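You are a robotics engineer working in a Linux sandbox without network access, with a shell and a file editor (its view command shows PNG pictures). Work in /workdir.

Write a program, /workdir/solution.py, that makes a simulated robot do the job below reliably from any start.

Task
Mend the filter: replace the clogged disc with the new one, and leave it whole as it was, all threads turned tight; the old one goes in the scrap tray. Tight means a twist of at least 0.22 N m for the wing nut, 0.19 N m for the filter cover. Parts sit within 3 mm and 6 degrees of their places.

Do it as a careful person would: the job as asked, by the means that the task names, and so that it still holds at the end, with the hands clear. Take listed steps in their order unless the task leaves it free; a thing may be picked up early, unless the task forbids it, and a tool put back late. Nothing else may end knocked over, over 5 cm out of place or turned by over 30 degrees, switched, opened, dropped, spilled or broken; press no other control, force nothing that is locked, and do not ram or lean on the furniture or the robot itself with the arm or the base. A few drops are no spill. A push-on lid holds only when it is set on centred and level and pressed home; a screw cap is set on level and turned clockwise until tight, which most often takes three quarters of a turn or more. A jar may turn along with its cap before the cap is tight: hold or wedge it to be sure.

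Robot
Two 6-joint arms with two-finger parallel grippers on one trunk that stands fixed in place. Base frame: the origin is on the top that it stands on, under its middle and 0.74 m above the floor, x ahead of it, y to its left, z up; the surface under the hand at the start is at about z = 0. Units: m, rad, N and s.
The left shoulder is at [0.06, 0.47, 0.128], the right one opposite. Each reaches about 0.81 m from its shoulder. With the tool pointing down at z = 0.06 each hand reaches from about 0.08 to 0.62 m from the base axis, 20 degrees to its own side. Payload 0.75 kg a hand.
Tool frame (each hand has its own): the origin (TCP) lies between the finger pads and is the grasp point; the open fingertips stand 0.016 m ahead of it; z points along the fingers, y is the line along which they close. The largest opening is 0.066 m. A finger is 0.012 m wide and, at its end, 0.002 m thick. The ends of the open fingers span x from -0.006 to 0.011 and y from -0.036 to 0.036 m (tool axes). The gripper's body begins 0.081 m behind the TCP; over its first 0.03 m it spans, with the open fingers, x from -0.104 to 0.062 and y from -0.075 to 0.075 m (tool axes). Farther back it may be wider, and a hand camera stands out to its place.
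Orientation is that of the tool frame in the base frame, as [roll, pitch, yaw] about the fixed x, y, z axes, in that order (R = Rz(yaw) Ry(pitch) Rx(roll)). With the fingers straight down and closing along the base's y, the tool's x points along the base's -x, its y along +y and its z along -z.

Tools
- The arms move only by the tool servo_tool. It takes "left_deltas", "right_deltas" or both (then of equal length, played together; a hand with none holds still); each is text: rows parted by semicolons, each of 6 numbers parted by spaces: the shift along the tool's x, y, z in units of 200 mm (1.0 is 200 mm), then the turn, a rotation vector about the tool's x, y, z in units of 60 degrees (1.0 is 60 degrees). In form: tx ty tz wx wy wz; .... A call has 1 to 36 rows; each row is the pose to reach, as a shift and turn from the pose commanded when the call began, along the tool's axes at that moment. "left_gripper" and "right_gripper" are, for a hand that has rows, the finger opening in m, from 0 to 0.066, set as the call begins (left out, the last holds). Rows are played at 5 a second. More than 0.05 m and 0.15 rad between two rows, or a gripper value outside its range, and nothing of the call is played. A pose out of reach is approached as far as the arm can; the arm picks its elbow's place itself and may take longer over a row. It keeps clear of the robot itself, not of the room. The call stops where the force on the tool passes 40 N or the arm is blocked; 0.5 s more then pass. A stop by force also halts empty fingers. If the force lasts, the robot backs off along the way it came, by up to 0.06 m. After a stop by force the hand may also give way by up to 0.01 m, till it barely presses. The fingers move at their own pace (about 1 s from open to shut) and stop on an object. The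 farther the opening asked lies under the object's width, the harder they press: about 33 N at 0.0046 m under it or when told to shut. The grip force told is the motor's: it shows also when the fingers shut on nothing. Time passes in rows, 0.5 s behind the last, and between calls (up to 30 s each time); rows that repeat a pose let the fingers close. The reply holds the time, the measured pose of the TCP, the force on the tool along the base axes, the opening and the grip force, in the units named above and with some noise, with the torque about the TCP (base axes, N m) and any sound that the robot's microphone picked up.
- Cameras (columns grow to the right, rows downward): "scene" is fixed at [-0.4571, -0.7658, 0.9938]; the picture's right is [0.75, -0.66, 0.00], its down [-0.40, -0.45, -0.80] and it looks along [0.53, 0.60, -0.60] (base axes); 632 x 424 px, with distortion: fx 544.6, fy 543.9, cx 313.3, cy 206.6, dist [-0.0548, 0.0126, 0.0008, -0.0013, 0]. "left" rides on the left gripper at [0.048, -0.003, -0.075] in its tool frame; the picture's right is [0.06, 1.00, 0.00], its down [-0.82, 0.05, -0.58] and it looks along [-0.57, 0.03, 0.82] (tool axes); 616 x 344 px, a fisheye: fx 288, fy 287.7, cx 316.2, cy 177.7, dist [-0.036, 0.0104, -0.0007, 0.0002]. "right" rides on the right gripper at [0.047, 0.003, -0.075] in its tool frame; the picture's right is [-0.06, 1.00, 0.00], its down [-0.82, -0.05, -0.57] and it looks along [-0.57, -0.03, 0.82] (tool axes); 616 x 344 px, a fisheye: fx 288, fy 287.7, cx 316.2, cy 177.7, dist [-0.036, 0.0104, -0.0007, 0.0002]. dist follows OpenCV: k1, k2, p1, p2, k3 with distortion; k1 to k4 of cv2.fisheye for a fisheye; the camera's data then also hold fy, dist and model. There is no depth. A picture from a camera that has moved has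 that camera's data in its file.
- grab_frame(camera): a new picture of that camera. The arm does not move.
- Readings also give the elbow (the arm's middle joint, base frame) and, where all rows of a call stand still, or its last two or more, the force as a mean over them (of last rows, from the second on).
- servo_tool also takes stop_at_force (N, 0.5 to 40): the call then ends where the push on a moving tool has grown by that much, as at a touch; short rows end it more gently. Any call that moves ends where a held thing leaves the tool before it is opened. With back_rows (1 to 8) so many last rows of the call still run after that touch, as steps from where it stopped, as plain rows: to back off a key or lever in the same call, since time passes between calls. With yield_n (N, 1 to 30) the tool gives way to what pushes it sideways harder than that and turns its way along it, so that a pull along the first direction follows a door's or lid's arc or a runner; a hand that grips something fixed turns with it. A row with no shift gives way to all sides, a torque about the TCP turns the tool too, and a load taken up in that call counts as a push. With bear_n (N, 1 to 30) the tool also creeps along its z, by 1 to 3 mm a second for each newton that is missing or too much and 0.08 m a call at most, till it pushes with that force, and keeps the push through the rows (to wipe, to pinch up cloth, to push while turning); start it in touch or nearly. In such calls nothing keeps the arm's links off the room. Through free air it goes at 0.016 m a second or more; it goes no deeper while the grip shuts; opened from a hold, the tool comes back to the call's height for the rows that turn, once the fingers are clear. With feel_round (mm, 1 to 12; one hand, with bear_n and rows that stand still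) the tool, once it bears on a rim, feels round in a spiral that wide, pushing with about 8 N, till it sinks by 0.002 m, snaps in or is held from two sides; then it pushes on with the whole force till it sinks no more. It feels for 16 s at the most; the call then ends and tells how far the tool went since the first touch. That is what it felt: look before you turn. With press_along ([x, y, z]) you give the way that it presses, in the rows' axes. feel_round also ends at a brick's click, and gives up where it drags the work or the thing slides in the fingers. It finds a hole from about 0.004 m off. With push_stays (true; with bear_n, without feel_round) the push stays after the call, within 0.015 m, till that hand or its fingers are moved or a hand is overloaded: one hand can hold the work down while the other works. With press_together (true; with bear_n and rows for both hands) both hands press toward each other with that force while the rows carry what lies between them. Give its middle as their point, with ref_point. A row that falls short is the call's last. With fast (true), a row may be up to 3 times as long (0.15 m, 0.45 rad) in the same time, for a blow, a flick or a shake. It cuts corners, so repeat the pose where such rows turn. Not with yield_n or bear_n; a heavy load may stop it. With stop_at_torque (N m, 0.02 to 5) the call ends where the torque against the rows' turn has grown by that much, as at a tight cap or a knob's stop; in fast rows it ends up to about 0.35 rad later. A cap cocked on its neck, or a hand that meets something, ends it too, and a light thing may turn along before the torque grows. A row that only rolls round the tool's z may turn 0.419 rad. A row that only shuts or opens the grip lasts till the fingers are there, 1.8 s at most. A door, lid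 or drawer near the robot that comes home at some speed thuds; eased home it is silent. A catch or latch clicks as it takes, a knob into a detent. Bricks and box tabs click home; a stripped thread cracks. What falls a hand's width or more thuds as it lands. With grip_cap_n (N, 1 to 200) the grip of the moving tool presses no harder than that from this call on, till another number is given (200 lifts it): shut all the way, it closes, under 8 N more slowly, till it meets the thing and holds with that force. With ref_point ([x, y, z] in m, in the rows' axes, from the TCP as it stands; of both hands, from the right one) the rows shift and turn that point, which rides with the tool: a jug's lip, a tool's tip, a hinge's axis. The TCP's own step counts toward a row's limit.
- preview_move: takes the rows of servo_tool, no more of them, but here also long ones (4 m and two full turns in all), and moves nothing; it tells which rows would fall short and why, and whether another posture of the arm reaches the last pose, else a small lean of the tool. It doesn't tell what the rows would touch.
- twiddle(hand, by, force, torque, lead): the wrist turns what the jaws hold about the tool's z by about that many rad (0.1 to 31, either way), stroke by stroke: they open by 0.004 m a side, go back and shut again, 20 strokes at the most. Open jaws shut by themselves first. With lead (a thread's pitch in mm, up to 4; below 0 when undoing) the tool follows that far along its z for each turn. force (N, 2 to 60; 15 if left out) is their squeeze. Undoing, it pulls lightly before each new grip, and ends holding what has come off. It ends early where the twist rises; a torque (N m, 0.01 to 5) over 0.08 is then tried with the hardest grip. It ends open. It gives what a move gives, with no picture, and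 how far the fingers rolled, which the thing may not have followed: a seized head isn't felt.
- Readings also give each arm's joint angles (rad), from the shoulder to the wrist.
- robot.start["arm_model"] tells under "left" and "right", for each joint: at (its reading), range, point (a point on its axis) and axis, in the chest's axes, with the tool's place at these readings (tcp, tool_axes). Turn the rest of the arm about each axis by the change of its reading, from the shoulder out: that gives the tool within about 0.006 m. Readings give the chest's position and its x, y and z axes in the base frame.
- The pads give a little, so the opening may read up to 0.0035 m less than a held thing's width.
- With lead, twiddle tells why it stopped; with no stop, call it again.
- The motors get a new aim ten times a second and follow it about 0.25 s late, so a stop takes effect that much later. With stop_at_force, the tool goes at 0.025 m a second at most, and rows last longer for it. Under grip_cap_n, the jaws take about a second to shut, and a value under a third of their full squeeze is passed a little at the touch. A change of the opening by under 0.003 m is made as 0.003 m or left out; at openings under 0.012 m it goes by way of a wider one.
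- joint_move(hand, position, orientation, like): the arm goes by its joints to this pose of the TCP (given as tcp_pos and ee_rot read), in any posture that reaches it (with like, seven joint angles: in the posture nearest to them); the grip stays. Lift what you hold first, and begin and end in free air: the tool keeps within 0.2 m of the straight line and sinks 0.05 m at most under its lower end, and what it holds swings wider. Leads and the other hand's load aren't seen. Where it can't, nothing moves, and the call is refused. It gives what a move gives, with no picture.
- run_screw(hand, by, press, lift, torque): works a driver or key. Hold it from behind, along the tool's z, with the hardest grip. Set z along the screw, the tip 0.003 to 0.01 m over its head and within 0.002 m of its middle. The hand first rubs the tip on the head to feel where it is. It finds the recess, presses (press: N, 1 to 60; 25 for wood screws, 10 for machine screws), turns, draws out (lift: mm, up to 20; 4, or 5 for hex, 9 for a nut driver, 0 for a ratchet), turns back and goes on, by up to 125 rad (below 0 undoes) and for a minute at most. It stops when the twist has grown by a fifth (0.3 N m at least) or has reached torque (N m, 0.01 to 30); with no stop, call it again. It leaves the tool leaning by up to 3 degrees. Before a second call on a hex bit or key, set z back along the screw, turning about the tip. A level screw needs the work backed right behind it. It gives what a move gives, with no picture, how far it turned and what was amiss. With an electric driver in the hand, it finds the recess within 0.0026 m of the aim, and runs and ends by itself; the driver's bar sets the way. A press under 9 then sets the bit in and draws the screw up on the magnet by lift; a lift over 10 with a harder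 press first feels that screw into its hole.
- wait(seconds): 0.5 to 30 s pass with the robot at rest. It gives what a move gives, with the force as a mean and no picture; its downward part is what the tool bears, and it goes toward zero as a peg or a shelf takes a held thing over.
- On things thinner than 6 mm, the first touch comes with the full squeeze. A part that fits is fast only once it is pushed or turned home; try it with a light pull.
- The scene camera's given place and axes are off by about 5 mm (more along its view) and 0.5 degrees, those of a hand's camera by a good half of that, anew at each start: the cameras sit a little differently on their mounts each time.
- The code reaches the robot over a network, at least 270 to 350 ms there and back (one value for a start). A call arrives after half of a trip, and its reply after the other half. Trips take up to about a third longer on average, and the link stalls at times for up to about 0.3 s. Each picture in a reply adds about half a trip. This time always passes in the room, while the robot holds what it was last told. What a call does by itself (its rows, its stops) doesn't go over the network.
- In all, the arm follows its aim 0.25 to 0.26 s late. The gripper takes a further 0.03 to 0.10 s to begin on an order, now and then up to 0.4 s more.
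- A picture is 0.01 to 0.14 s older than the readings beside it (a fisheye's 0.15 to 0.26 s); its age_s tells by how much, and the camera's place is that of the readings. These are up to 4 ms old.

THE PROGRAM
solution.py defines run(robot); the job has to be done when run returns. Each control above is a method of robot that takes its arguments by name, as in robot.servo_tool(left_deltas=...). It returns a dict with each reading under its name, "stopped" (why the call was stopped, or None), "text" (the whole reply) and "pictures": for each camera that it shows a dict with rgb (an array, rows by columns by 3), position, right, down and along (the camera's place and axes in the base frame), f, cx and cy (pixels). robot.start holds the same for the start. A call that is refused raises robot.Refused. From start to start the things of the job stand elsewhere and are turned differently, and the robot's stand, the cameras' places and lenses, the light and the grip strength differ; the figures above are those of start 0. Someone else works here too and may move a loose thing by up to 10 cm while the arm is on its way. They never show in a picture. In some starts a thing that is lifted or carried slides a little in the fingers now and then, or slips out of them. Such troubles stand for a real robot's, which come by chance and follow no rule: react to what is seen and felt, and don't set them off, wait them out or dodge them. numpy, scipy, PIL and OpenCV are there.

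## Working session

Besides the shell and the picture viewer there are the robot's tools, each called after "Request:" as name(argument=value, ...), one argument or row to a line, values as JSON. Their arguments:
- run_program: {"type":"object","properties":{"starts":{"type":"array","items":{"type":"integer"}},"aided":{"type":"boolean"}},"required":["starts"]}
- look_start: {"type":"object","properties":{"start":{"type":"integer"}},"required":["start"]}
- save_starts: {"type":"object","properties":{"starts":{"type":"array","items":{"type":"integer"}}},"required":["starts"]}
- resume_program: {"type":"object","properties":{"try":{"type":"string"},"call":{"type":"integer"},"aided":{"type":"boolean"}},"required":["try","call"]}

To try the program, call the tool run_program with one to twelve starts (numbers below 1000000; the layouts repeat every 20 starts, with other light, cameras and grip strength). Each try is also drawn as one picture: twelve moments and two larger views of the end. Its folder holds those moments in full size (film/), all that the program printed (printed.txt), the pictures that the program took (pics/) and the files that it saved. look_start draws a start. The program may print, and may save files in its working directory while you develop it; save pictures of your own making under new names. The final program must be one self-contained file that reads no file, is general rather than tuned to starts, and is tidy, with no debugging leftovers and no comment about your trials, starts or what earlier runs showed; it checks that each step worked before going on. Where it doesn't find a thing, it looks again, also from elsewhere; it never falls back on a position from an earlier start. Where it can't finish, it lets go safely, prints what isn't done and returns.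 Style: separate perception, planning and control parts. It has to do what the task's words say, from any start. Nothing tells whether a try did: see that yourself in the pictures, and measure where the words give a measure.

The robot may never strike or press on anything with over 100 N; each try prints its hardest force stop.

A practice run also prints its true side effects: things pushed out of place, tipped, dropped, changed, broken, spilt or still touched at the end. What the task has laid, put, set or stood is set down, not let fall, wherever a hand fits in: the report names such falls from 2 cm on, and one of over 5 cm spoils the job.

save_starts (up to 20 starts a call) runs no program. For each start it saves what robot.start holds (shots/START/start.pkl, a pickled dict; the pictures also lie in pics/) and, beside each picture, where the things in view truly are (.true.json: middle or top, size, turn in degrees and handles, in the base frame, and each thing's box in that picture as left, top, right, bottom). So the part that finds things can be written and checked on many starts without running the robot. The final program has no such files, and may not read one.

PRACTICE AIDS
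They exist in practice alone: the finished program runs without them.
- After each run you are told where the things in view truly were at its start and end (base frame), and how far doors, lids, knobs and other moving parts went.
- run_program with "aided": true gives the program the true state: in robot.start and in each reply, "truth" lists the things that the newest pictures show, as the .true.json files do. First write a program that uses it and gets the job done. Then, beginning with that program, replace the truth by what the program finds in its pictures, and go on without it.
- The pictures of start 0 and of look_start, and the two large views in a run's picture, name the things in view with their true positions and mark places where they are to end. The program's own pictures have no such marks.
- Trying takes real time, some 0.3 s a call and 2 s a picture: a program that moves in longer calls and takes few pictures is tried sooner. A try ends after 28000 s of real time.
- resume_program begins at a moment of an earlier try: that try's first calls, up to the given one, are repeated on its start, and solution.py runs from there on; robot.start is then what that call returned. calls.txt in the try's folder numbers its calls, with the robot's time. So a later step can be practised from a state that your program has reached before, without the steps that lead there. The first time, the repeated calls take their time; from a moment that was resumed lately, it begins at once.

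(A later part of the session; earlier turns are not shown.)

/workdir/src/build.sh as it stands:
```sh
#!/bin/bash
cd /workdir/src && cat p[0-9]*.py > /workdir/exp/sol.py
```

Request:
run_program(
  starts=[15],
  aided=true,
)

```text
start 15: the program ran to its end; ended at 227 s after 29 calls; force stops 0; side effects: none; picture: runs/006_start15/film.png
truly, at the start (base frame, m): disc middle [0.158, -0.024, 0.007], turned -144.0 degrees; yellow disc middle [0.24, 0.05, 0.087], turned -90.0 degrees; blue disc middle [0.24, 0.05, 0.101], turned -90.0 degrees; yellow disc middle [0.24, 0.05, 0.115], turned -90.0 degrees; blue disc middle [0.24, 0.05, 0.129], turned -90.0 degrees; pressure ring middle [0.24, 0.05, 0.142], turned -90.0 degrees; wing nut middle [0.24, 0.05, 0.158], turned -90.0 degrees; filter cover middle [0.24, 0.05, 0.124], turned -90.0 degrees; clogged disc middle [0.24, 0.05, 0.073], turned -90.0 degrees; scrap tray top [0.31, -0.22, 0.004], turned -90.0 degrees; scrap tray middle [0.31, -0.22, 0.013], turned -90.0 degrees; leaflet middle [0.53, 0.089, 0.133], turned -90.0 degrees
truly, at the end (base frame, m): disc middle [0.158, -0.024, 0.007], turned -144.0 degrees; yellow disc middle [0.24, 0.05, 0.087], turned -90.0 degrees; blue disc middle [0.24, 0.05, 0.101], turned -90.0 degrees; yellow disc middle [0.24, 0.05, 0.115], turned -90.0 degrees; blue disc middle [0.24, 0.05, 0.129], turned -90.0 degrees; pressure ring middle [0.24, 0.05, 0.142], turned -90.0 degrees; wing nut middle [0.24, 0.05, 0.158], turned -90.0 degrees; filter cover middle [0.24, 0.05, 0.129], turned 170.0 degrees; clogged disc middle [0.24, 0.05, 0.073], turned -90.0 degrees; scrap tray top [0.31, -0.22, 0.004], turned -90.0 degrees; scrap tray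 middle [0.31, -0.22, 0.013], turned -90.0 degrees; leaflet middle [0.53, 0.089, 0.133], turned -90.0 degrees
```

```bash
cd /workdir; cat $(ls -d runs/* | tail -1)/trace.txt | cut -c1-420
```

```text
  #1 servo_tool r {} t=2.8 p=[ 255.2 -248.   277.4] F=[4.1, 6.7, 5.7] Mz=-0.01 w=0.0659 g=0.0 q6=-0.014 
GO [ 250. -250.  280.] [ 1.4  0.9 -1.4 -0.4  0.1 -0. ] [ 1.4  0.9 -1.4 -0.4  0.1 -0. ] bias [-0.2 -6.6  2.6  2.3 -0.7 -0.5]
  #2 servo_tool r {} t=5.7 p=[ 207.8 -118.7  169.3] F=[0.1, 0.3, 4.6] Mz=0.05 w=0.0659 g=0.1 q6=-0.522 
GO [ 210. -120.  170.] [-1.4 -0.5  0.7 -0.1 -0.1  0.2] [-1.4 -0.5  0.7 -0.1 -0.1  0.2] bias [-3.3 -3.3  1.8  6.2 -3.  -3.8]
  #3 servo_tool l {} t=9.5 p=[239.5  53.  258.5] F=[4.6, -8.4, 2.6] Mz=0.03 w=0.0659 g=0.1 q6=-0.045 
  #4 servo_tool l {} t=10.7 p=[240.3  52.  262. ] F=[-0.4, 2.5, -6.0] Mz=-0.05 w=0.0659 g=0.0 q6=-0.038 
  #5 servo_tool l {} t=12.1 p=[238.3  54.7 256.4] F=[0.8, -2.3, 4.0] Mz=0.08 w=0.0659 g=0.0 q6=-0.049 
  #6 servo_tool l {} t=13.4 p=[238.8  51.8 261.5] F=[1.0, 0.5, -3.6] Mz=-0.07 w=0.0659 g=0.1 q6=-0.044 
  #7 servo_tool l {} t=14.8 p=[239.4  52.8 259.8] F=[6.4, -12.5, 5.5] Mz=-0.01 w=0.0659 g=0.0 q6=-0.038 
GO [240.  50. 260.] [ 0.1 -0.1 -1.6  0.2  0.3 -0.1] [-0.1 -0.1 -0.4  0.1  0.   0.3] bias [ 1.1 -5.9  1.3  1.6 -2.4  3.6]
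  #10 servo_tool l {} t=18.8 p=[239.1  52.6 223.8] F=[6.1, -12.6, 4.7] Mz=0.02 w=0.0659 g=0.1 q6=-0.04 
GO [240.  50. 225.] [-0.1 -0.4 -1.3  0.2  0.   0.1] [-0.1 -0.4 -1.3  0.2  0.   0.1] bias [ 1.1 -9.   2.4  1.6 -3.6  1.4]
  #11 servo_tool l {} t=20.4 p=[238.8  53.1 198.9] F=[5.7, -12.7, 3.1] Mz=0.0 w=0.0659 g=0.1 q6=-0.044 
GO [240.  50. 199.] [-0.3  0.2 -0.3  0.4  0.1 -0.1] [-0.3  0.2 -0.3  0.4  0.1 -0.1] bias [  1.1 -12.1   6.2   1.6  -9.5   3.1]
TRUTH [('filter cover', [0.24, 0.05, 0.124], -90.0, 0)]
  #16 twiddle l {'by': -3.0, 'force': 30, 'lead': -3} t=94.7 p=[238.   52.8 197.9] F=[-1.2, 0.6, 0.3] Mz=0.0 w=0.0659 g=0.1 q6=3.051  fingers rolled: -2.217 strokes: 5
[ -1.   -0.3  -1.3   0.    1.5 177.3]
TRUTH [('filter cover', [0.24, 0.05, 0.125], 31.0, 0)]
  #21 twiddle l {'by': -3.0, 'force': 30, 'lead': -3} t=166.9 p=[239.5  53.3 200.9] F=[-0.5, 1.9, -0.9] Mz=-0.01 w=0.0659 g=0.0 q6=3.051  fingers rolled: -2.81 strokes: 4
[  0.6   0.3   1.9  -0.8   0.7 177.2]
TRUTH [('filter cover', [0.24, 0.05, 0.126], -169.0, 0)]
  #24 twiddle l {'by': -3.0, 'force': 30, 'lead': -3} t=200.2 p=[239.3  53.6 200.7] F=[-1.3, 1.7, -2.2] Mz=0.06 w=0.0574 g=0.0 q6=0.799  fingers rolled: -3.002 strokes: 3
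[ 0.3  0.5  1.7 -0.8 -0.5 48.1]
TRUTH [('filter cover', [0.24, 0.05, 0.128], 0.0, 0)]
  #27 twiddle l {'by': -3.0, 'force': 30, 'lead': -3} t=224.4 p=[239.3  53.7 201.9] F=[-1.5, 3.0, -2.0] Mz=0.01 w=0.0572 g=0.1 q6=1.689  fingers rolled: -3.002 strokes: 3
[ 0.4  0.6  2.9 -1.2 -0.2 99.1]
TRUTH [('filter cover', [0.24, 0.05, 0.129], 170.0, 0)]
```

```bash
cd /workdir; ls; ls src exp runs; cat build.sh; cat src/p0_head.py src/p1_geometry.py
```

```text
exp
pics
runs
shots
solution.py
src
start0
tmp
exp:
__pycache__
ba.py
cam.py
dev.py
dev2.py
e1.py
fitm.py
kin.py
lag.py
lag2.py
mont.py
off.py
sol.py
t.py
t_cal.py
tips.py

runs:
002_start0
003_start2
004_start15
004_start2
004_start6
005_start2
006_start15

src:
build.sh
p0_head.py
p1_geometry.py
p2_calibration.py
p6_arm.py
import cv2
import numpy as np
from scipy import ndimage, optimize
from scipy.spatial.transform import Rotation

BENCH_X, BENCH_Y = (-0.10, 0.60), (-0.55, 0.60)
BOARD_TOP = 0.012
FINGERTIPS = np.array([[0.0086, -0.0328, 0.016], [0.0086, 0.0336, 0.016]])
TIP_TRUST = 1.0

JOINT_SAG = np.array([0, 0.0033, 0.0028, 0, 0.003, 0])
JOINT_FRICTION = np.array([0.003, 0.004, 0.002, 0.003, 0.003, 0.004])
LOAD_FRICTION = np.array([0, 0.0022, 0.0018, 0, 0.002, 0])
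JOINT_GRAIN = np.array([0.01, 0.01, 0.01, 0.03, 0.03, 0.1])


class Trouble(Exception):
    """A step that did not work out."""


# ----------------------------------------------------------------------------
# Geometry: poses, arm kinematics, cameras
# ----------------------------------------------------------------------------

def rotation(vector):
    return cv2.Rodrigues(np.asarray(vector, float))[0]


def rotation_vector(matrix):
    return Rotation.from_matrix(matrix).as_rotvec()


def pose(position, axes):
    T = np.eye(4)
    T[:3, :3], T[:3, 3] = axes, position
    return T


def pose_gap(target, now):
    """Shift and turn (base axes) that lead from one pose to another."""
    return np.r_[target[:3, 3] - now[:3, 3], rotation_vector(target[:3, :3] @ now[:3, :3].T)]


def transform(T, points):
    return np.asarray(points, float) @ T[:3, :3].T + T[:3, 3]


def at(xy, z):
    return np.array([xy[0], xy[1], z], float)


def heading(angle):
    return np.array([np.cos(angle), np.sin(angle)])


def wrap(angle, period=2 * np.pi):
    return (angle + period / 2) % period - period / 2


def circle(radius, count=72):
    a = np.linspace(0, 2 * np.pi, count, endpoint=False)
    return radius * np.stack([np.cos(a), np.sin(a), 0 * a], -1)


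class Kinematics:
    """The six moving joints of one arm."""

    JOINTS = [0, 1, 3, 4, 5, 6]

    def __init__(self, model, chest):
        self.rest = np.array(model["at"])[self.JOINTS]
        self.limits = np.array(model["range"])[self.JOINTS]
        self.points = transform(chest, np.array(model["point"])[self.JOINTS])
        axes = np.array(model["axis"])[self.JOINTS] @ chest[:3, :3].T
        self.axes = axes / np.linalg.norm(axes, axis=1, keepdims=True)
        tool_axes = Rotation.from_matrix(np.array(model["tool_axes"]).T).as_matrix()
        self.tool = chest @ pose(model["tcp"], tool_axes)
        self.shoulder = self.points[1]

    def chain(self, q):
        """Tool pose, and a point and the direction of every joint axis."""
        T, points, axes = np.eye(4), [], []
        for point, axis, turn in zip(self.points, self.axes, q - self.rest):
            points.append(T[:3, :3] @ point + T[:3, 3])
            axes.append(T[:3, :3] @ axis)
            R = rotation(axis * turn)
            T = T @ pose(point - R @ point, R)
        return T @ self.tool, np.array(points), np.array(axes)

    def forward(self, q):
        return self.chain(q)[0]

    def jacobian(self, q, point=None):
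        T, points, axes = self.chain(q)
        point = T[:3, 3] if point is None else point
        return T, np.vstack([np.cross(axes, point - points).T, axes.T])

    def inverse(self, target, seed):
        q = np.array(seed, float)
        for _ in range(60):
            T, J = self.jacobian(q)
            gap = pose_gap(target, T)
            if np.abs(gap).max() < 1e-5:
                return q
            step = np.linalg.solve(J.T @ J + 1e-6 * np.eye(6), J.T @ gap)
            q += step * min(1.0, 0.3 / np.abs(step).max())
        return None


class View:
    """One picture with its lens and the pose of its camera."""

    def __init__(self, picture):
        self.rgb = picture["rgb"]
        axes = np.array([picture["right"], picture["down"], picture["along"]]).T
        self.read_pose = pose(picture["position"], Rotation.from_matrix(axes).as_matrix())
        self.pose = self.read_pose
        self.focal = np.array([picture["f"], picture.get("fy", picture["f"])])
        self.centre = np.array([picture["cx"], picture["cy"]])
        self.dist = np.array(picture.get("dist", np.zeros(5)), float)
        self.fisheye = picture.get("model") == "fisheye"

    @property
    def position(self):
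        return self.pose[:3, 3]

    def pixels(self, local):
        """Pixels of points given in the camera's own axes."""
        k = self.dist
        if self.fisheye:
            r = np.hypot(local[..., 0], local[..., 1]) + 1e-12
            t = np.arctan2(r, local[..., 2])
            t2 = t * t
            flat = local[..., :2] * (t * (1 + t2 * (k[0] + t2 * (k[1] + t2 * (k[2] + t2 * k[3])))) / r)[..., None]
        else:
            depth = np.maximum(local[..., 2], 1e-3)
            a, b = np.clip(local[..., 0] / depth, -1.5, 1.5), np.clip(local[..., 1] / depth, -1.5, 1.5)
            r2 = a * a + b * b
            gain = 1 + r2 * (k[0] + r2 * (k[1] + r2 * k[4]))
            flat = np.stack([a * gain + 2 * k[2] * a * b + k[3] * (r2 + 2 * a * a),
                             b * gain + k[2] * (r2 + 2 * b * b) + 2 * k[3] * a * b], -1)
        return flat * self.focal + self.centre

    def project(self, points):
        return self.pixels((np.asarray(points, float) - self.position) @ self.pose[:3, :3])

    def rays(self, pixels):
        """Unit directions, in base axes, through the given pixels."""
        flat = (np.asarray(pixels, float) - self.centre) / self.focal
        guess = flat.copy()
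        for _ in range(8):
            if self.fisheye:
                t = np.linalg.norm(guess, axis=-1, keepdims=True) + 1e-12
                local = np.concatenate([guess * np.sin(t) / t, np.cos(t)], -1)
            else:
                local = np.concatenate([guess, np.ones_like(guess[..., :1])], -1)
            guess = guess + flat - (self.pixels(local) - self.centre) / self.focal
        return local / np.linalg.norm(local, axis=-1, keepdims=True) @ self.pose[:3, :3].T

    def on_level(self, pixels, z):
        """Where the rays through the pixels meet the level z."""
        rays = self.rays(pixels)
        return self.position + rays * (z - self.position[2]) / np.minimum(rays[..., 2:], -1e-3)

    def sample(self, image, pixels, outside=0):
        grid = np.asarray(pixels, np.float32)
        flat = grid.reshape(-1, grid.shape[-2], 2)
        values = cv2.remap(image, flat[..., 0], flat[..., 1], cv2.INTER_LINEAR, borderValue=outside)
        return values.reshape(grid.shape[:-1] + image.shape[2:])

cat: build.sh: No such file or directory
```

```bash
cd /workdir; cat src/p2_calibration.py src/p6_arm.py; cat exp/dev2.py exp/off.py exp/mont.py; cat solution.py
```

```text
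# ----------------------------------------------------------------------------
# Perception: calibration of the arms against the grain of the bench
# ----------------------------------------------------------------------------

def wood_mask(rgb):
    r, g, b = np.moveaxis(cv2.GaussianBlur(rgb.astype(np.float32), (0, 0), 1.2) + 2, -1, 0)
    mask = (r > 1.15 * g) & (r < 1.9 * g) & (g > 1.06 * b) & (r > 45)
    return cv2.morphologyEx(mask.astype(np.uint8), cv2.MORPH_CLOSE, np.ones((5, 5), np.uint8))


def bench_grid(step):
    x, y = np.meshgrid(np.arange(*BENCH_X, step), np.arange(*BENCH_Y, step), indexing="ij")
    return np.stack([x, y, 0 * x], -1)


def bench_texture(view, grid, raised):
    """The bench's grain as seen from straight above, and where that is valid.

    `raised` tells which points belong to wooden things that stand on the bench."""
    pixels = view.project(grid)
    gray = view.sample(np.log(view.rgb[..., :2].mean(2, dtype=np.float32) + 8), pixels)
    wood = cv2.erode(wood_mask(view.rgb), np.ones((7, 7), np.uint8), borderValue=0)
    rays, height = grid - view.position, view.position[2]
    valid = (view.sample(wood, pixels) > 0) & ((rays ** 2).sum(-1) < 0.003 * height * view.focal[0])
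    valid &= ~raised(grid) & ~raised(grid - rays * BOARD_TOP / height)
    valid = valid.astype(np.float32)

    def blur(sigma):
        return cv2.GaussianBlur(gray * valid, (0, 0), sigma) / (cv2.GaussianBlur(valid, (0, 0), sigma) + 1e-6)

    return np.tanh((blur(1) - blur(5)) * valid / 0.03), valid


def match_textures(first, second, reach, half=20):
    """Patches of one top view found in another: cell, shift in cells, weight matrix."""
    shared = cv2.boxFilter(first[1] * second[1], -1, (2 * half + 1, 2 * half + 1))
    margin, stride = half + reach, 40 if reach > 8 else 28
    cells = np.argwhere(shared[margin:-margin:stride, margin:-margin:stride] > 0.8) * stride + margin
    for i, j in cells:
        score = cv2.matchTemplate(second[0][i - margin:i + margin + 1, j - margin:j + margin + 1],
                                  first[0][i - half:i + half + 1, j - half:j + half + 1], cv2.TM_CCOEFF_NORMED)
        a, b = np.unravel_index(score.argmax(), score.shape)
        if score[a, b] < 0.5 or not (0 < a < 2 * reach and 0 < b < 2 * reach):
            continue
        s = score[a - 1:a + 2, b - 1:b + 2].astype(float)
        twist = (s[0, 2] + s[2, 0] - s[0, 0] - s[2, 2]) / 4
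        curve = np.array([[2 * s[1, 1] - s[0, 1] - s[2, 1], twist], [twist, 2 * s[1, 1] - s[1, 0] - s[1, 2]]])
        sharpness, directions = np.linalg.eigh(curve)
        if sharpness[0] > 1e-4:
            fine = np.linalg.solve(curve, [(s[2, 1] - s[0, 1]) / 2, (s[1, 2] - s[1, 0]) / 2])
            if np.abs(fine).max() < 1:
                yield (i, j), fine + [a - reach, b - reach], (directions * np.sqrt(sharpness / (1.05 - s[1, 1]))).T


def fingertip_pixels(views):
    """The foremost corners of the two open fingers: they stay dark while the room goes by."""
    gray = np.percentile([v.rgb.max(2) for v in views], 70, axis=0).astype(np.float32)
    corners = []
    for side, expected in zip((-1, 1), views[0].project(transform(views[0].tool_read, FINGERTIPS))):
        left, top = np.maximum(np.round(expected).astype(int) - 45, 0)
        patch = cv2.resize(gray[top:top + 90, left:left + 90], None, fx=4, fy=4, interpolation=cv2.INTER_LINEAR)
        labels, count = ndimage.label(patch < np.percentile(patch, [8, 70]).mean())
        if count == 0:
            return None
        finger = labels == 1 + np.argmax(np.bincount(labels.ravel())[1:])
        rows, cols = np.nonzero(finger & ~ndimage.binary_erosion(finger, border_value=1))
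        outline = (np.c_[cols, rows] + 0.5) / 4 - 0.5 + [left, top]
        tip = outline[np.argmin(outline[:, 1] + 0.4 * side * outline[:, 0])]
        offset = outline - tip
        distance = np.linalg.norm(offset, axis=1)
        outward = side * offset[:, 0] > offset[:, 1]
        edges = [outline[(distance > 6) & (distance < 30) & outward], outline[(distance > 3) & (distance < 17) & ~outward]]
        if min(map(len, edges)) < 20:
            return None
        normals = np.array([np.linalg.svd(e - e.mean(0), full_matrices=False)[2][1] for e in edges])
        corners.append(np.linalg.solve(normals, [n @ e.mean(0) for n, e in zip(normals, edges)]))
    return np.array(corners)


class ArmErrors:
    """What an arm's readings miss: a zero offset for each joint, and the seat of its camera."""

    SPREAD = np.r_[0.02, 0.008, 0.008, 0.06, 0.04, 0.06, [0.004] * 3, [0.006] * 3]

    def __init__(self, kinematics):
        self.kinematics = kinematics
        self.values = np.zeros(12)

    @property
    def joints(self):
        return self.values[:6]

    def seat(self):
        return pose(self.values[6:9], rotation(self.values[9:]))

    def place(self, view):
        """Gives a view its true pose; returns how that pose depends on the twelve values."""
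        tool = self.kinematics.forward(view.joints + self.joints)
        correction = tool @ np.linalg.inv(self.kinematics.forward(view.joints))
        view.pose = correction @ view.read_pose @ self.seat()
        view.tool = correction @ view.tool_read
        slope = np.zeros((6, 12))
        slope[:, :6] = self.kinematics.jacobian(view.joints + self.joints, view.position)[1]
        slope[:3, 6:9] = slope[3:, 9:] = view.pose[:3, :3]
        return slope


def bench_points(views, slopes, index, rays):
    """Where camera rays meet the bench, and how that moves with the arms' errors."""
    poses = np.array([v.pose for v in views])[index]
    rays = np.einsum("nij,nj->ni", poses[:, :3, :3], rays)
    reach = rays * -poses[:, 2:3, 3] / rays[:, 2:]
    flatten = np.zeros((len(index), 2, 3))
    flatten[:, :, :2], flatten[:, :, 2] = np.eye(2), -rays[:, :2] / rays[:, 2:]
    swing = np.cross(np.eye(3), reach[:, None]).transpose(0, 2, 1)
    return (poses[:, :3, 3] + reach)[:, :2], np.concatenate([flatten, flatten @ swing], 2) @ slopes[index]


def calibrate(errors, views, raised, reaches):
    """Fits the errors of the arms so that all views agree on the bench and on the fingertips.

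    Returns the median disagreement in m, or None if the views have too little in common."""
    step, hands = 0.001, list(errors)
    grid = bench_grid(step)
    prior = np.tile(ArmErrors.SPREAD ** -2.0, len(hands))
    own = {hand: [v for v in views if v.hand == hand] for hand in hands}
    tips = {hand: fingertip_pixels(own[hand]) for hand in hands if len(own[hand]) > 2}

    def place_all():
        slopes = np.zeros((len(views), 6, len(prior)))
        for n, view in enumerate(views):
            first = 12 * hands.index(view.hand)
            slopes[n, :, first:first + 12] = errors[view.hand].place(view)
        return slopes

    def tip_terms(hand):
        view = own[hand][0]
        local = np.mean([transform(np.linalg.inv(v.pose) @ v.tool, FINGERTIPS) for v in own[hand]], 0)
        moves = np.concatenate([np.tile(np.eye(3), (2, 1, 1)), np.cross(np.eye(3), local[:, None])], 1)
        slope = np.zeros((4, len(prior)))
        first = 12 * hands.index(hand) + 6
        change = view.pixels(local[:, None] - 1e-5 * moves) - view.pixels(local)[:, None]
        slope[:, first:first + 6] = change.transpose(0, 2, 1).reshape(4, 6) / 1e-5
        return (view.pixels(local) - tips[hand]).ravel(), slope

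    for reach in reaches:
        place_all()
        textures = [bench_texture(view, grid, raised) for view in views]
        matches = []
        for i, one in enumerate(views):
            for j, other in enumerate(views[:i]):
                for cell, shift, weight in match_textures(textures[i], textures[j], reach):
                    matches.append((i, j, (grid[cell] - one.position) @ one.pose[:3, :3],
                                    (grid[cell] + at(shift * step, 0) - other.position) @ other.pose[:3, :3], weight))
        if len(matches) < 150:
            return None
        first, second, first_rays, second_rays, weights = map(np.array, zip(*matches))
        for round_ in range(12):
            slopes = place_all()
            a, slope_a = bench_points(views, slopes, first, first_rays)
            b, slope_b = bench_points(views, slopes, second, second_rays)
            scale = max(0.4, 0.3 * reach * 0.7 ** round_) * step
            miss = np.einsum("nij,nj->ni", weights, a - b) / scale
            trust = 0.2 / np.sqrt(1 + (miss ** 2).sum(1))
            rows = [(weights @ (slope_a - slope_b) * (trust / scale)[:, None, None]).reshape(-1, len(prior))]
            misses = [(miss * trust[:, None]).ravel()]
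            for hand in tips:
                if tips[hand] is not None:
                    tip_miss, tip_slope = tip_terms(hand)
                    rows.append(tip_slope * TIP_TRUST)
                    misses.append(tip_miss * TIP_TRUST)
            A, values = np.vstack(rows), np.concatenate([errors[hand].values for hand in hands])
            values -= np.linalg.solve(A.T @ A + np.diag(prior), A.T @ np.concatenate(misses) + prior * values)
            for n, hand in enumerate(hands):
                errors[hand].values = values[12 * n:12 * n + 12]
    place_all()
    return float(np.median(np.linalg.norm(a - b, axis=1)))


# ----------------------------------------------------------------------------
# Control: one arm
# ----------------------------------------------------------------------------

class Link:
    """The robot, and its latest readings."""

    def __init__(self, robot):
        self.robot = robot
        self.reading = robot.start

    def call(self, name, **arguments):
        reply = getattr(self.robot, name)(**arguments)
        if "left_tcp_pos" in reply:
            self.reading = reply
        return reply


class Arm:
    """Moves a hand to true poses: it allows for the joints' offsets, sag and friction."""

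    STILL = 0.0012

    def __init__(self, link, hand):
        start = link.robot.start
        self.link, self.hand = link, hand
        self.kinematics = Kinematics(start["arm_model"][hand],
                                     pose(start["chest position"], np.array(start["chest axes"]).T))
        self.errors = ArmErrors(self.kinematics)
        self.bias = np.zeros(6)
        self.aim = self.joints + self.lead(self.joints, 0)

    # -- readings

    def read(self, name):
        return self.link.reading[f"{self.hand}_{name}"]

    @property
    def tool_read(self):
        return pose(self.read("tcp_pos"), Rotation.from_euler("xyz", self.read("ee_rot")).as_matrix())

    @property
    def joints(self):
        """The joint readings, sharpened by the finer reading of the tool's position."""
        q = np.array(self.read("joint angles"))[Kinematics.JOINTS]
        T, J = self.kinematics.jacobian(q)
        trust = np.array([5, 5, 5, 0.4, 0.4, 0.4])
        A = J * trust[:, None]
        return q + np.linalg.solve(A.T @ A + np.eye(6), A.T @ (pose_gap(self.tool_read, T) * trust))

    @property
    def tool(self):
        return self.kinematics.forward(self.joints + self.errors.joints)

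    @property
    def width(self):
        return self.read("grip_width")

    @property
    def force(self):
        return np.array(self.read("ft_force"))

    def look(self):
        """A picture of the hand's camera, taken at rest and placed at its true pose."""
        for _ in range(3):
            before = self.tool_read[:3, 3]
            self.link.call("wait", seconds=0.5)
            if np.linalg.norm(self.tool_read[:3, 3] - before) < 0.002:
                break
        view = View(self.link.call("grab_frame", camera=self.hand)["pictures"][self.hand])
        view.hand, view.joints, view.tool_read, view.width = self.hand, self.joints, self.tool_read, self.width
        self.errors.place(view)
        return view

    # -- poses

    def bearing(self, point):
        return np.arctan2(*(np.asarray(point)[:2] - self.kinematics.shoulder[:2])[::-1])

    def pose_at(self, point, tilt=0.0, roll=0.0, facing=None):
        """The tool at a point: fingers down, leaning by `tilt` toward `facing` (away from the shoulder)."""
        facing = self.bearing(point) if facing is None else facing
        axes = rotation([0, 0, facing]) @ rotation([0, -tilt, 0]) @ np.diag([-1.0, 1, -1]) @ rotation([0, 0, roll])
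        return pose(point, axes)

    def solve(self, target, seed=None):
        """Joint readings at which the tool truly has this pose, or None."""
        seed = self.joints if seed is None else seed
        q = self.kinematics.inverse(target, seed + self.errors.joints)
        return None if q is None else q - self.errors.joints

    # -- motion

    def lead(self, q, way):
        """How far a joint's aim has to lie ahead of it to move it the given way (-1, 0, 1)."""
        T, points, axes = self.kinematics.chain(q)
        weights = [((points[1] + points[2]) / 2, 7.8), ((points[2] + points[4]) / 2, 6.9), (T[:3, 3] - 0.12 * T[:3, 2], 8.8)]
        load = np.zeros(6)
        for joint, first in ((1, 0), (2, 1), (4, 2)):
            load[joint] = sum(np.cross(p - points[joint], [0, 0, -w]) @ axes[joint] for p, w in weights[first:])
        return self.bias - JOINT_SAG * load + way * (JOINT_FRICTION + LOAD_FRICTION * np.abs(load))

    def play(self, aims, **options):
        """Plays joint aims as rows of one call."""
        base = np.linalg.inv(self.kinematics.forward(self.aim))
        steps = [base @ self.kinematics.forward(aim) for aim in aims]
        rows = [np.r_[T[:3, 3] / 0.2, rotation_vector(T[:3, :3]) / (np.pi / 3)] for T in steps]
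        options[f"{self.hand}_deltas"] = "; ".join(" ".join(f"{v:.5f}" for v in row) for row in rows)
        reply = self.link.call("servo_tool", **options)
        self.aim = aims[-1]
        return reply

    def drive(self, path, learn=True, **options):
        """Leads the joints along a path of joint readings."""
        q, aim, way, aims = self.joints, self.aim, np.zeros(6), []
        for goal in path:
            moving = np.abs(goal - q) > self.STILL
            way = np.where(moving, np.sign(goal - q), way)
            q = np.where(moving, goal, q)
            aim = np.where(way != 0, q + self.lead(q, way), aim)
            aims.append(aim)
        reply = self.play(aims, **options)
        if learn and not reply["stopped"]:
            self.bias += np.where(way != 0, np.clip(q - self.joints, -0.03, 0.03), 0) * 0.8
        return reply

    def line(self, target, step=0.025, turn=0.1):
        """Joint path along which the tool goes straight to the target."""
        start = self.tool
        gap = pose_gap(target, start)
        count = int(max(1, np.ceil(np.linalg.norm(gap[:3]) / step), np.ceil(np.linalg.norm(gap[3:]) / turn)))
        path, q = [], self.joints
        for part in np.arange(1, count + 1) / count:
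            q = self.solve(pose(start[:3, 3] + gap[:3] * part, rotation(gap[3:] * part) @ start[:3, :3]), q)
            if q is None:
                raise Trouble("out of reach")
            path.append(q)
        return path

    def move(self, target, step=0.025, turn=0.1, **options):
        path = self.line(target, step, turn)
        path.append(path[-1])
        for first in range(0, len(path), 36):
            reply = self.drive(path[first:first + 36], **options)
            if reply["stopped"]:
                break
        return reply

    def settle(self, target, tolerance=0.0007, tries=5):
        """Closes in on a pose; the light wrist joints take up what the heavy ones leave over."""
        for _ in range(tries):
            q = self.joints
            T, J = self.kinematics.jacobian(q + self.errors.joints)
            gap = pose_gap(target, T)
            allowed = np.array([tolerance, tolerance, 2 * tolerance, 0.012, 0.012, 0.03])
            if np.all(np.abs(gap) < allowed):
                return True
            A = J / allowed[:, None]
            change = np.linalg.solve(A.T @ A + np.diag(JOINT_GRAIN ** -2.0), A.T @ (gap / allowed))
            self.drive([q + change] * 2)
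        return False

    def grip(self, width, **options):
        options[f"{self.hand}_gripper"] = width
        return self.play([self.aim], **options)


import sys,os,pickle,time,builtins
import sol
from sol import *
np.set_printoptions(precision=1,suppress=True,linewidth=170)
LOG=[]
_F=open('trace.txt','w')
def log(*a): builtins.print(*a,file=_F,flush=True)
class Rec:
    """records every call"""
    def __init__(s,robot,start=None):
        s.r=robot; s.start=dict(robot.start); s.Refused=robot.Refused
        if 'arm_model' not in s.start:
            st=pickle.load(open(f'/workdir/shots/{start%20}/start.pkl','rb')); s.start['arm_model']=st['arm_model']
    def __getattr__(s,name):
        def f(**kw):
            r=getattr(s.r,name)(**kw)
            h=kw.get('hand') or kw.get('camera') or ('left' if 'left_deltas' in kw else 'right' if 'right_deltas' in kw else None)
            LOG.append((name,h,kw,r))
            if name not in('wait','grab_frame') and h:
                extra=[l for l in r['text'].split('\n') if not l.startswith(('left_','right_','chest','t:')) and 'joints allow' not in l]
                opts={k:v for k,v in kw.items() if not k.endswith('deltas') and k!='hand'}
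                log(f"  #{len(LOG)} {name} {h[0]} {opts} t={r['t']} p={np.array(r[h+'_tcp_pos'])*1000} F={r[h+'_ft_force']} Mz={r[h+'_moment'][2]} w={r[h+'_grip_width']} g={r[h+'_grasp_force']} q6={r[h+'_joint angles'][6]}",r['stopped'] or '',*extra)
            return r
        return f
def save(): pickle.dump(LOG,open('log.pkl','wb'))
def setup(robot,s):
    link=Link(Rec(robot,s)); L,R=Arm(link,'left'),Arm(link,'right')
    cal=pickle.load(open(f'/workdir/tmp/cal{s}.pkl','rb')); L.errors.values=cal['left']; R.errors.values=cal['right']
    return link,L,R
def err(A,T):
    g=-pose_gap(T,A.tool); return np.r_[g[:3]*1000,np.degrees(g[3:])]
def go(A,T,fine=True,**kw):
    A.move(T,**kw); e=err(A,T)
    if fine: A.settle(T)
    log('GO',T[:3,3]*1000,e,err(A,T),'bias',A.bias*1000)
def tr(link,*names):
    r=link.reading
    log('TRUTH',[(t['name'],t['centre'],t['yaw'],t['tilt']) for t in r.get('truth',[]) if t['name'] in names and 'centre' in t])
rad=np.radians
import sol,pickle,glob,time
from sol import *
np.set_printoptions(precision=2,suppress=True,linewidth=170)
def read_pose(r,h): return pose(r[h+'_tcp_pos'],Rotation.from_euler('xyz',r[h+'_ee_rot']).as_matrix())
def load(run):
    L=pickle.load(open(glob.glob(f'/workdir/runs/{run}*/log.pkl')[0],'rb')); out=[]; last=None
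    for i,(tag,h,kw,r) in enumerate(L):
        if 'left_tcp_pos' in r: last=r
        for n,p in r.get('pictures',{}).items():
            v=View(p); v.hand=n; v.tag=tag; v.i=i+1; v.truth=r.get('truth'); v.read=last
            if n!='scene':
                v.joints=np.array(last[n+'_joint angles'])[Kinematics.JOINTS]; v.tool_read=read_pose(last,n)
            out.append(v)
    return out
def kins(s):
    st=pickle.load(open(f'/workdir/shots/{s%20}/start.pkl','rb')); ch=pose(st['chest position'],np.eye(3))
    return {h:Kinematics(st['arm_model'][h],ch) for h in('left','right')}
def wr(f,im): cv2.imwrite(f,im[...,::-1] if im.ndim==3 else im)
def draw(v,curves,scale=3,crop=None,gamma=0.7):
    im=(255*(v.rgb/255.)**gamma).astype(np.uint8)
    x0,y0,x1,y1=crop or (0,0,im.shape[1],im.shape[0])
    im=cv2.resize(im[y0:y1,x0:x1],None,fx=scale,fy=scale,interpolation=cv2.INTER_CUBIC)
    for i,c in enumerate(curves):
        c=np.asarray(c); uv=v.project(c) if c.shape[-1]==3 else c
        uv=(uv-[x0,y0]+0.5)*scale-0.5
        col=[(0,255,0),(255,0,255),(0,255,255),(255,255,0)][i%4]
        for p in uv.reshape(-1,2):
            if np.isfinite(p).all() and np.abs(p).max()<1e4: cv2.circle(im,tuple(np.round(p*16).astype(int)),16,col,-1,cv2.LINE_AA,4)
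    return im
import sys,glob
from PIL import Image, ImageDraw
def mont(files,out,cols=3,scale=1.0,crop=None):
    ims=[Image.open(f).convert('RGB') for f in files]
    if crop: ims=[i.crop(crop) for i in ims]
    w=int(max(i.width for i in ims)*scale);h=int(max(i.height for i in ims)*scale)
    M=Image.new('RGB',(w*cols,h*((len(ims)+cols-1)//cols)))
    for k,(i,f) in enumerate(zip(ims,files)):
        i=i.resize((int(i.width*scale),int(i.height*scale)),Image.LANCZOS); ImageDraw.Draw(i).text((3,3),f.split('/')[-1],fill=(0,255,0))
        M.paste(i,((k%cols)*w,(k//cols)*h))
    M.save(out)
if __name__=='__main__':
    import argparse
    a=argparse.ArgumentParser(); a.add_argument('files',nargs='+'); a.add_argument('-o',default='/workdir/tmp/m.png'); a.add_argument('-c',type=int,default=3); a.add_argument('-s',type=float,default=1); a.add_argument('--crop')
    a=a.parse_args(); mont(a.files,a.o,a.c,a.s,tuple(map(int,a.crop.split(','))) if a.crop else None)
import sys; sys.path.insert(0,'/workdir/exp')
from dev2 import *
def run(robot):
  try:
    link,L,R=setup(robot,15); f=[0.24,0.05]
    go(R,R.pose_at([0.25,-0.25,0.28]),False)
    go(R,R.pose_at([0.21,-0.12,0.17],rad(35),facing=rad(80)),False)
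    go(L,L.pose_at(at(f,0.26)))
    L.look()
    go(L,L.pose_at(at(f,0.225)),step=0.01)
    go(L,L.pose_at(at(f,0.199)),step=0.01)
    L.look(); R.look(); tr(link,'filter cover')
    link.call('twiddle',hand='left',by=-3.0,force=30,lead=-3)
    log(err(L,L.pose_at(at(f,0.199))))
    L.look(); R.look(); tr(link,'filter cover')
    for i in range(3):
        r=link.call('twiddle',hand='left',by=-3.0,force=30,lead=-3)
        log(err(L,L.pose_at(at(f,0.199))))
        R.look(); tr(link,'filter cover')
  finally: save()
```

```bash
cd /workdir; cat src/build.sh; cat runs/006_start15/trace.txt; ls runs/006_start15 runs/006_start15/pics; cat shots/15/*scene*.true.json | head -120; cat exp/t_cal.py
```

```text
#!/bin/bash
cd /workdir/src && cat p[0-9]*.py > /workdir/exp/sol.py
  #1 servo_tool r {} t=2.8 p=[ 255.2 -248.   277.4] F=[4.1, 6.7, 5.7] Mz=-0.01 w=0.0659 g=0.0 q6=-0.014 
GO [ 250. -250.  280.] [ 1.4  0.9 -1.4 -0.4  0.1 -0. ] [ 1.4  0.9 -1.4 -0.4  0.1 -0. ] bias [-0.2 -6.6  2.6  2.3 -0.7 -0.5]
  #2 servo_tool r {} t=5.7 p=[ 207.8 -118.7  169.3] F=[0.1, 0.3, 4.6] Mz=0.05 w=0.0659 g=0.1 q6=-0.522 
GO [ 210. -120.  170.] [-1.4 -0.5  0.7 -0.1 -0.1  0.2] [-1.4 -0.5  0.7 -0.1 -0.1  0.2] bias [-3.3 -3.3  1.8  6.2 -3.  -3.8]
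  #3 servo_tool l {} t=9.5 p=[239.5  53.  258.5] F=[4.6, -8.4, 2.6] Mz=0.03 w=0.0659 g=0.1 q6=-0.045 
  #4 servo_tool l {} t=10.7 p=[240.3  52.  262. ] F=[-0.4, 2.5, -6.0] Mz=-0.05 w=0.0659 g=0.0 q6=-0.038 
  #5 servo_tool l {} t=12.1 p=[238.3  54.7 256.4] F=[0.8, -2.3, 4.0] Mz=0.08 w=0.0659 g=0.0 q6=-0.049 
  #6 servo_tool l {} t=13.4 p=[238.8  51.8 261.5] F=[1.0, 0.5, -3.6] Mz=-0.07 w=0.0659 g=0.1 q6=-0.044 
  #7 servo_tool l {} t=14.8 p=[239.4  52.8 259.8] F=[6.4, -12.5, 5.5] Mz=-0.01 w=0.0659 g=0.0 q6=-0.038 
GO [240.  50. 260.] [ 0.1 -0.1 -1.6  0.2  0.3 -0.1] [-0.1 -0.1 -0.4  0.1  0.   0.3] bias [ 1.1 -5.9  1.3  1.6 -2.4  3.6]
  #10 servo_tool l {} t=18.8 p=[239.1  52.6 223.8] F=[6.1, -12.6, 4.7] Mz=0.02 w=0.0659 g=0.1 q6=-0.04 
GO [240.  50. 225.] [-0.1 -0.4 -1.3  0.2  0.   0.1] [-0.1 -0.4 -1.3  0.2  0.   0.1] bias [ 1.1 -9.   2.4  1.6 -3.6  1.4]
  #11 servo_tool l {} t=20.4 p=[238.8  53.1 198.9] F=[5.7, -12.7, 3.1] Mz=0.0 w=0.0659 g=0.1 q6=-0.044 
GO [240.  50. 199.] [-0.3  0.2 -0.3  0.4  0.1 -0.1] [-0.3  0.2 -0.3  0.4  0.1 -0.1] bias [  1.1 -12.1   6.2   1.6  -9.5   3.1]
TRUTH [('filter cover', [0.24, 0.05, 0.124], -90.0, 0)]
  #16 twiddle l {'by': -3.0, 'force': 30, 'lead': -3} t=94.7 p=[238.   52.8 197.9] F=[-1.2, 0.6, 0.3] Mz=0.0 w=0.0659 g=0.1 q6=3.051  fingers rolled: -2.217 strokes: 5
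[ -1.   -0.3  -1.3   0.    1.5 177.3]
TRUTH [('filter cover', [0.24, 0.05, 0.125], 31.0, 0)]
  #21 twiddle l {'by': -3.0, 'force': 30, 'lead': -3} t=166.9 p=[239.5  53.3 200.9] F=[-0.5, 1.9, -0.9] Mz=-0.01 w=0.0659 g=0.0 q6=3.051  fingers rolled: -2.81 strokes: 4
[  0.6   0.3   1.9  -0.8   0.7 177.2]
TRUTH [('filter cover', [0.24, 0.05, 0.126], -169.0, 0)]
  #24 twiddle l {'by': -3.0, 'force': 30, 'lead': -3} t=200.2 p=[239.3  53.6 200.7] F=[-1.3, 1.7, -2.2] Mz=0.06 w=0.0574 g=0.0 q6=0.799  fingers rolled: -3.002 strokes: 3
[ 0.3  0.5  1.7 -0.8 -0.5 48.1]
TRUTH [('filter cover', [0.24, 0.05, 0.128], 0.0, 0)]
  #27 twiddle l {'by': -3.0, 'force': 30, 'lead': -3} t=224.4 p=[239.3  53.7 201.9] F=[-1.5, 3.0, -2.0] Mz=0.01 w=0.0572 g=0.1 q6=1.689  fingers rolled: -3.002 strokes: 3
[ 0.4  0.6  2.9 -1.2 -0.2 99.1]
TRUTH [('filter cover', [0.24, 0.05, 0.129], 170.0, 0)]
runs/006_start15:
calls.txt
film
film.png
log.pkl
pics
printed.txt
solution.py
trace.txt

runs/006_start15/pics:
000_left.json
000_left.png
000_right.json
000_right.png
000_scene.json
000_scene.png
012_left.json
012_left.png
017_left.json
017_left.png
019_right.json
019_right.png
023_left.json
023_left.png
025_right.json
025_right.png
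029_right.json
029_right.png
033_right.json
033_right.png
037_right.json
037_right.png
from off import *
for s in [2,6,15]:
    V=[v for v in load(f'004_start{s}') if v.hand!='scene']; K=kins(s); E={h:ArmErrors(K[h]) for h in K}
    f=[t for c in V for t in c.truth if t['name']=='filter cover'][0]['centre']
    raised=lambda P:(np.abs(P[...,0]-f[0])<0.055)&(np.abs(P[...,1]-f[1])<0.13)
    t=time.time(); r=calibrate(E,V,raised,(25,8,3)); print(s,r,time.time()-t)
    for h in E:
        x=E[h].values; own=[v for v in V if v.hand==h]; tp=fingertip_pixels(own)
        M=np.mean([np.linalg.inv(v.tool)@v.pose for v in own],0); v=own[0]; keep=v.pose; v.pose=M
        d=v.rays(tp); P=M[:3,3]+d*((np.array([-0.033,0.033])-M[1,3])/d[:,1])[:,None]; P2=M[:3,3]+d*((0.016-M[2,3])/d[:,2])[:,None]; v.pose=keep
        print(' ',h,np.degrees(x[:6]),x[6:9]*1000,np.degrees(x[9:]),'tips',tp.ravel(),P2.ravel()*1000)
    pickle.dump({h:E[h].values for h in E},open(f'../tmp/cal{s}.pkl','wb'))cat: 'shots/15/*scene*.true.json': No such file or directory
```

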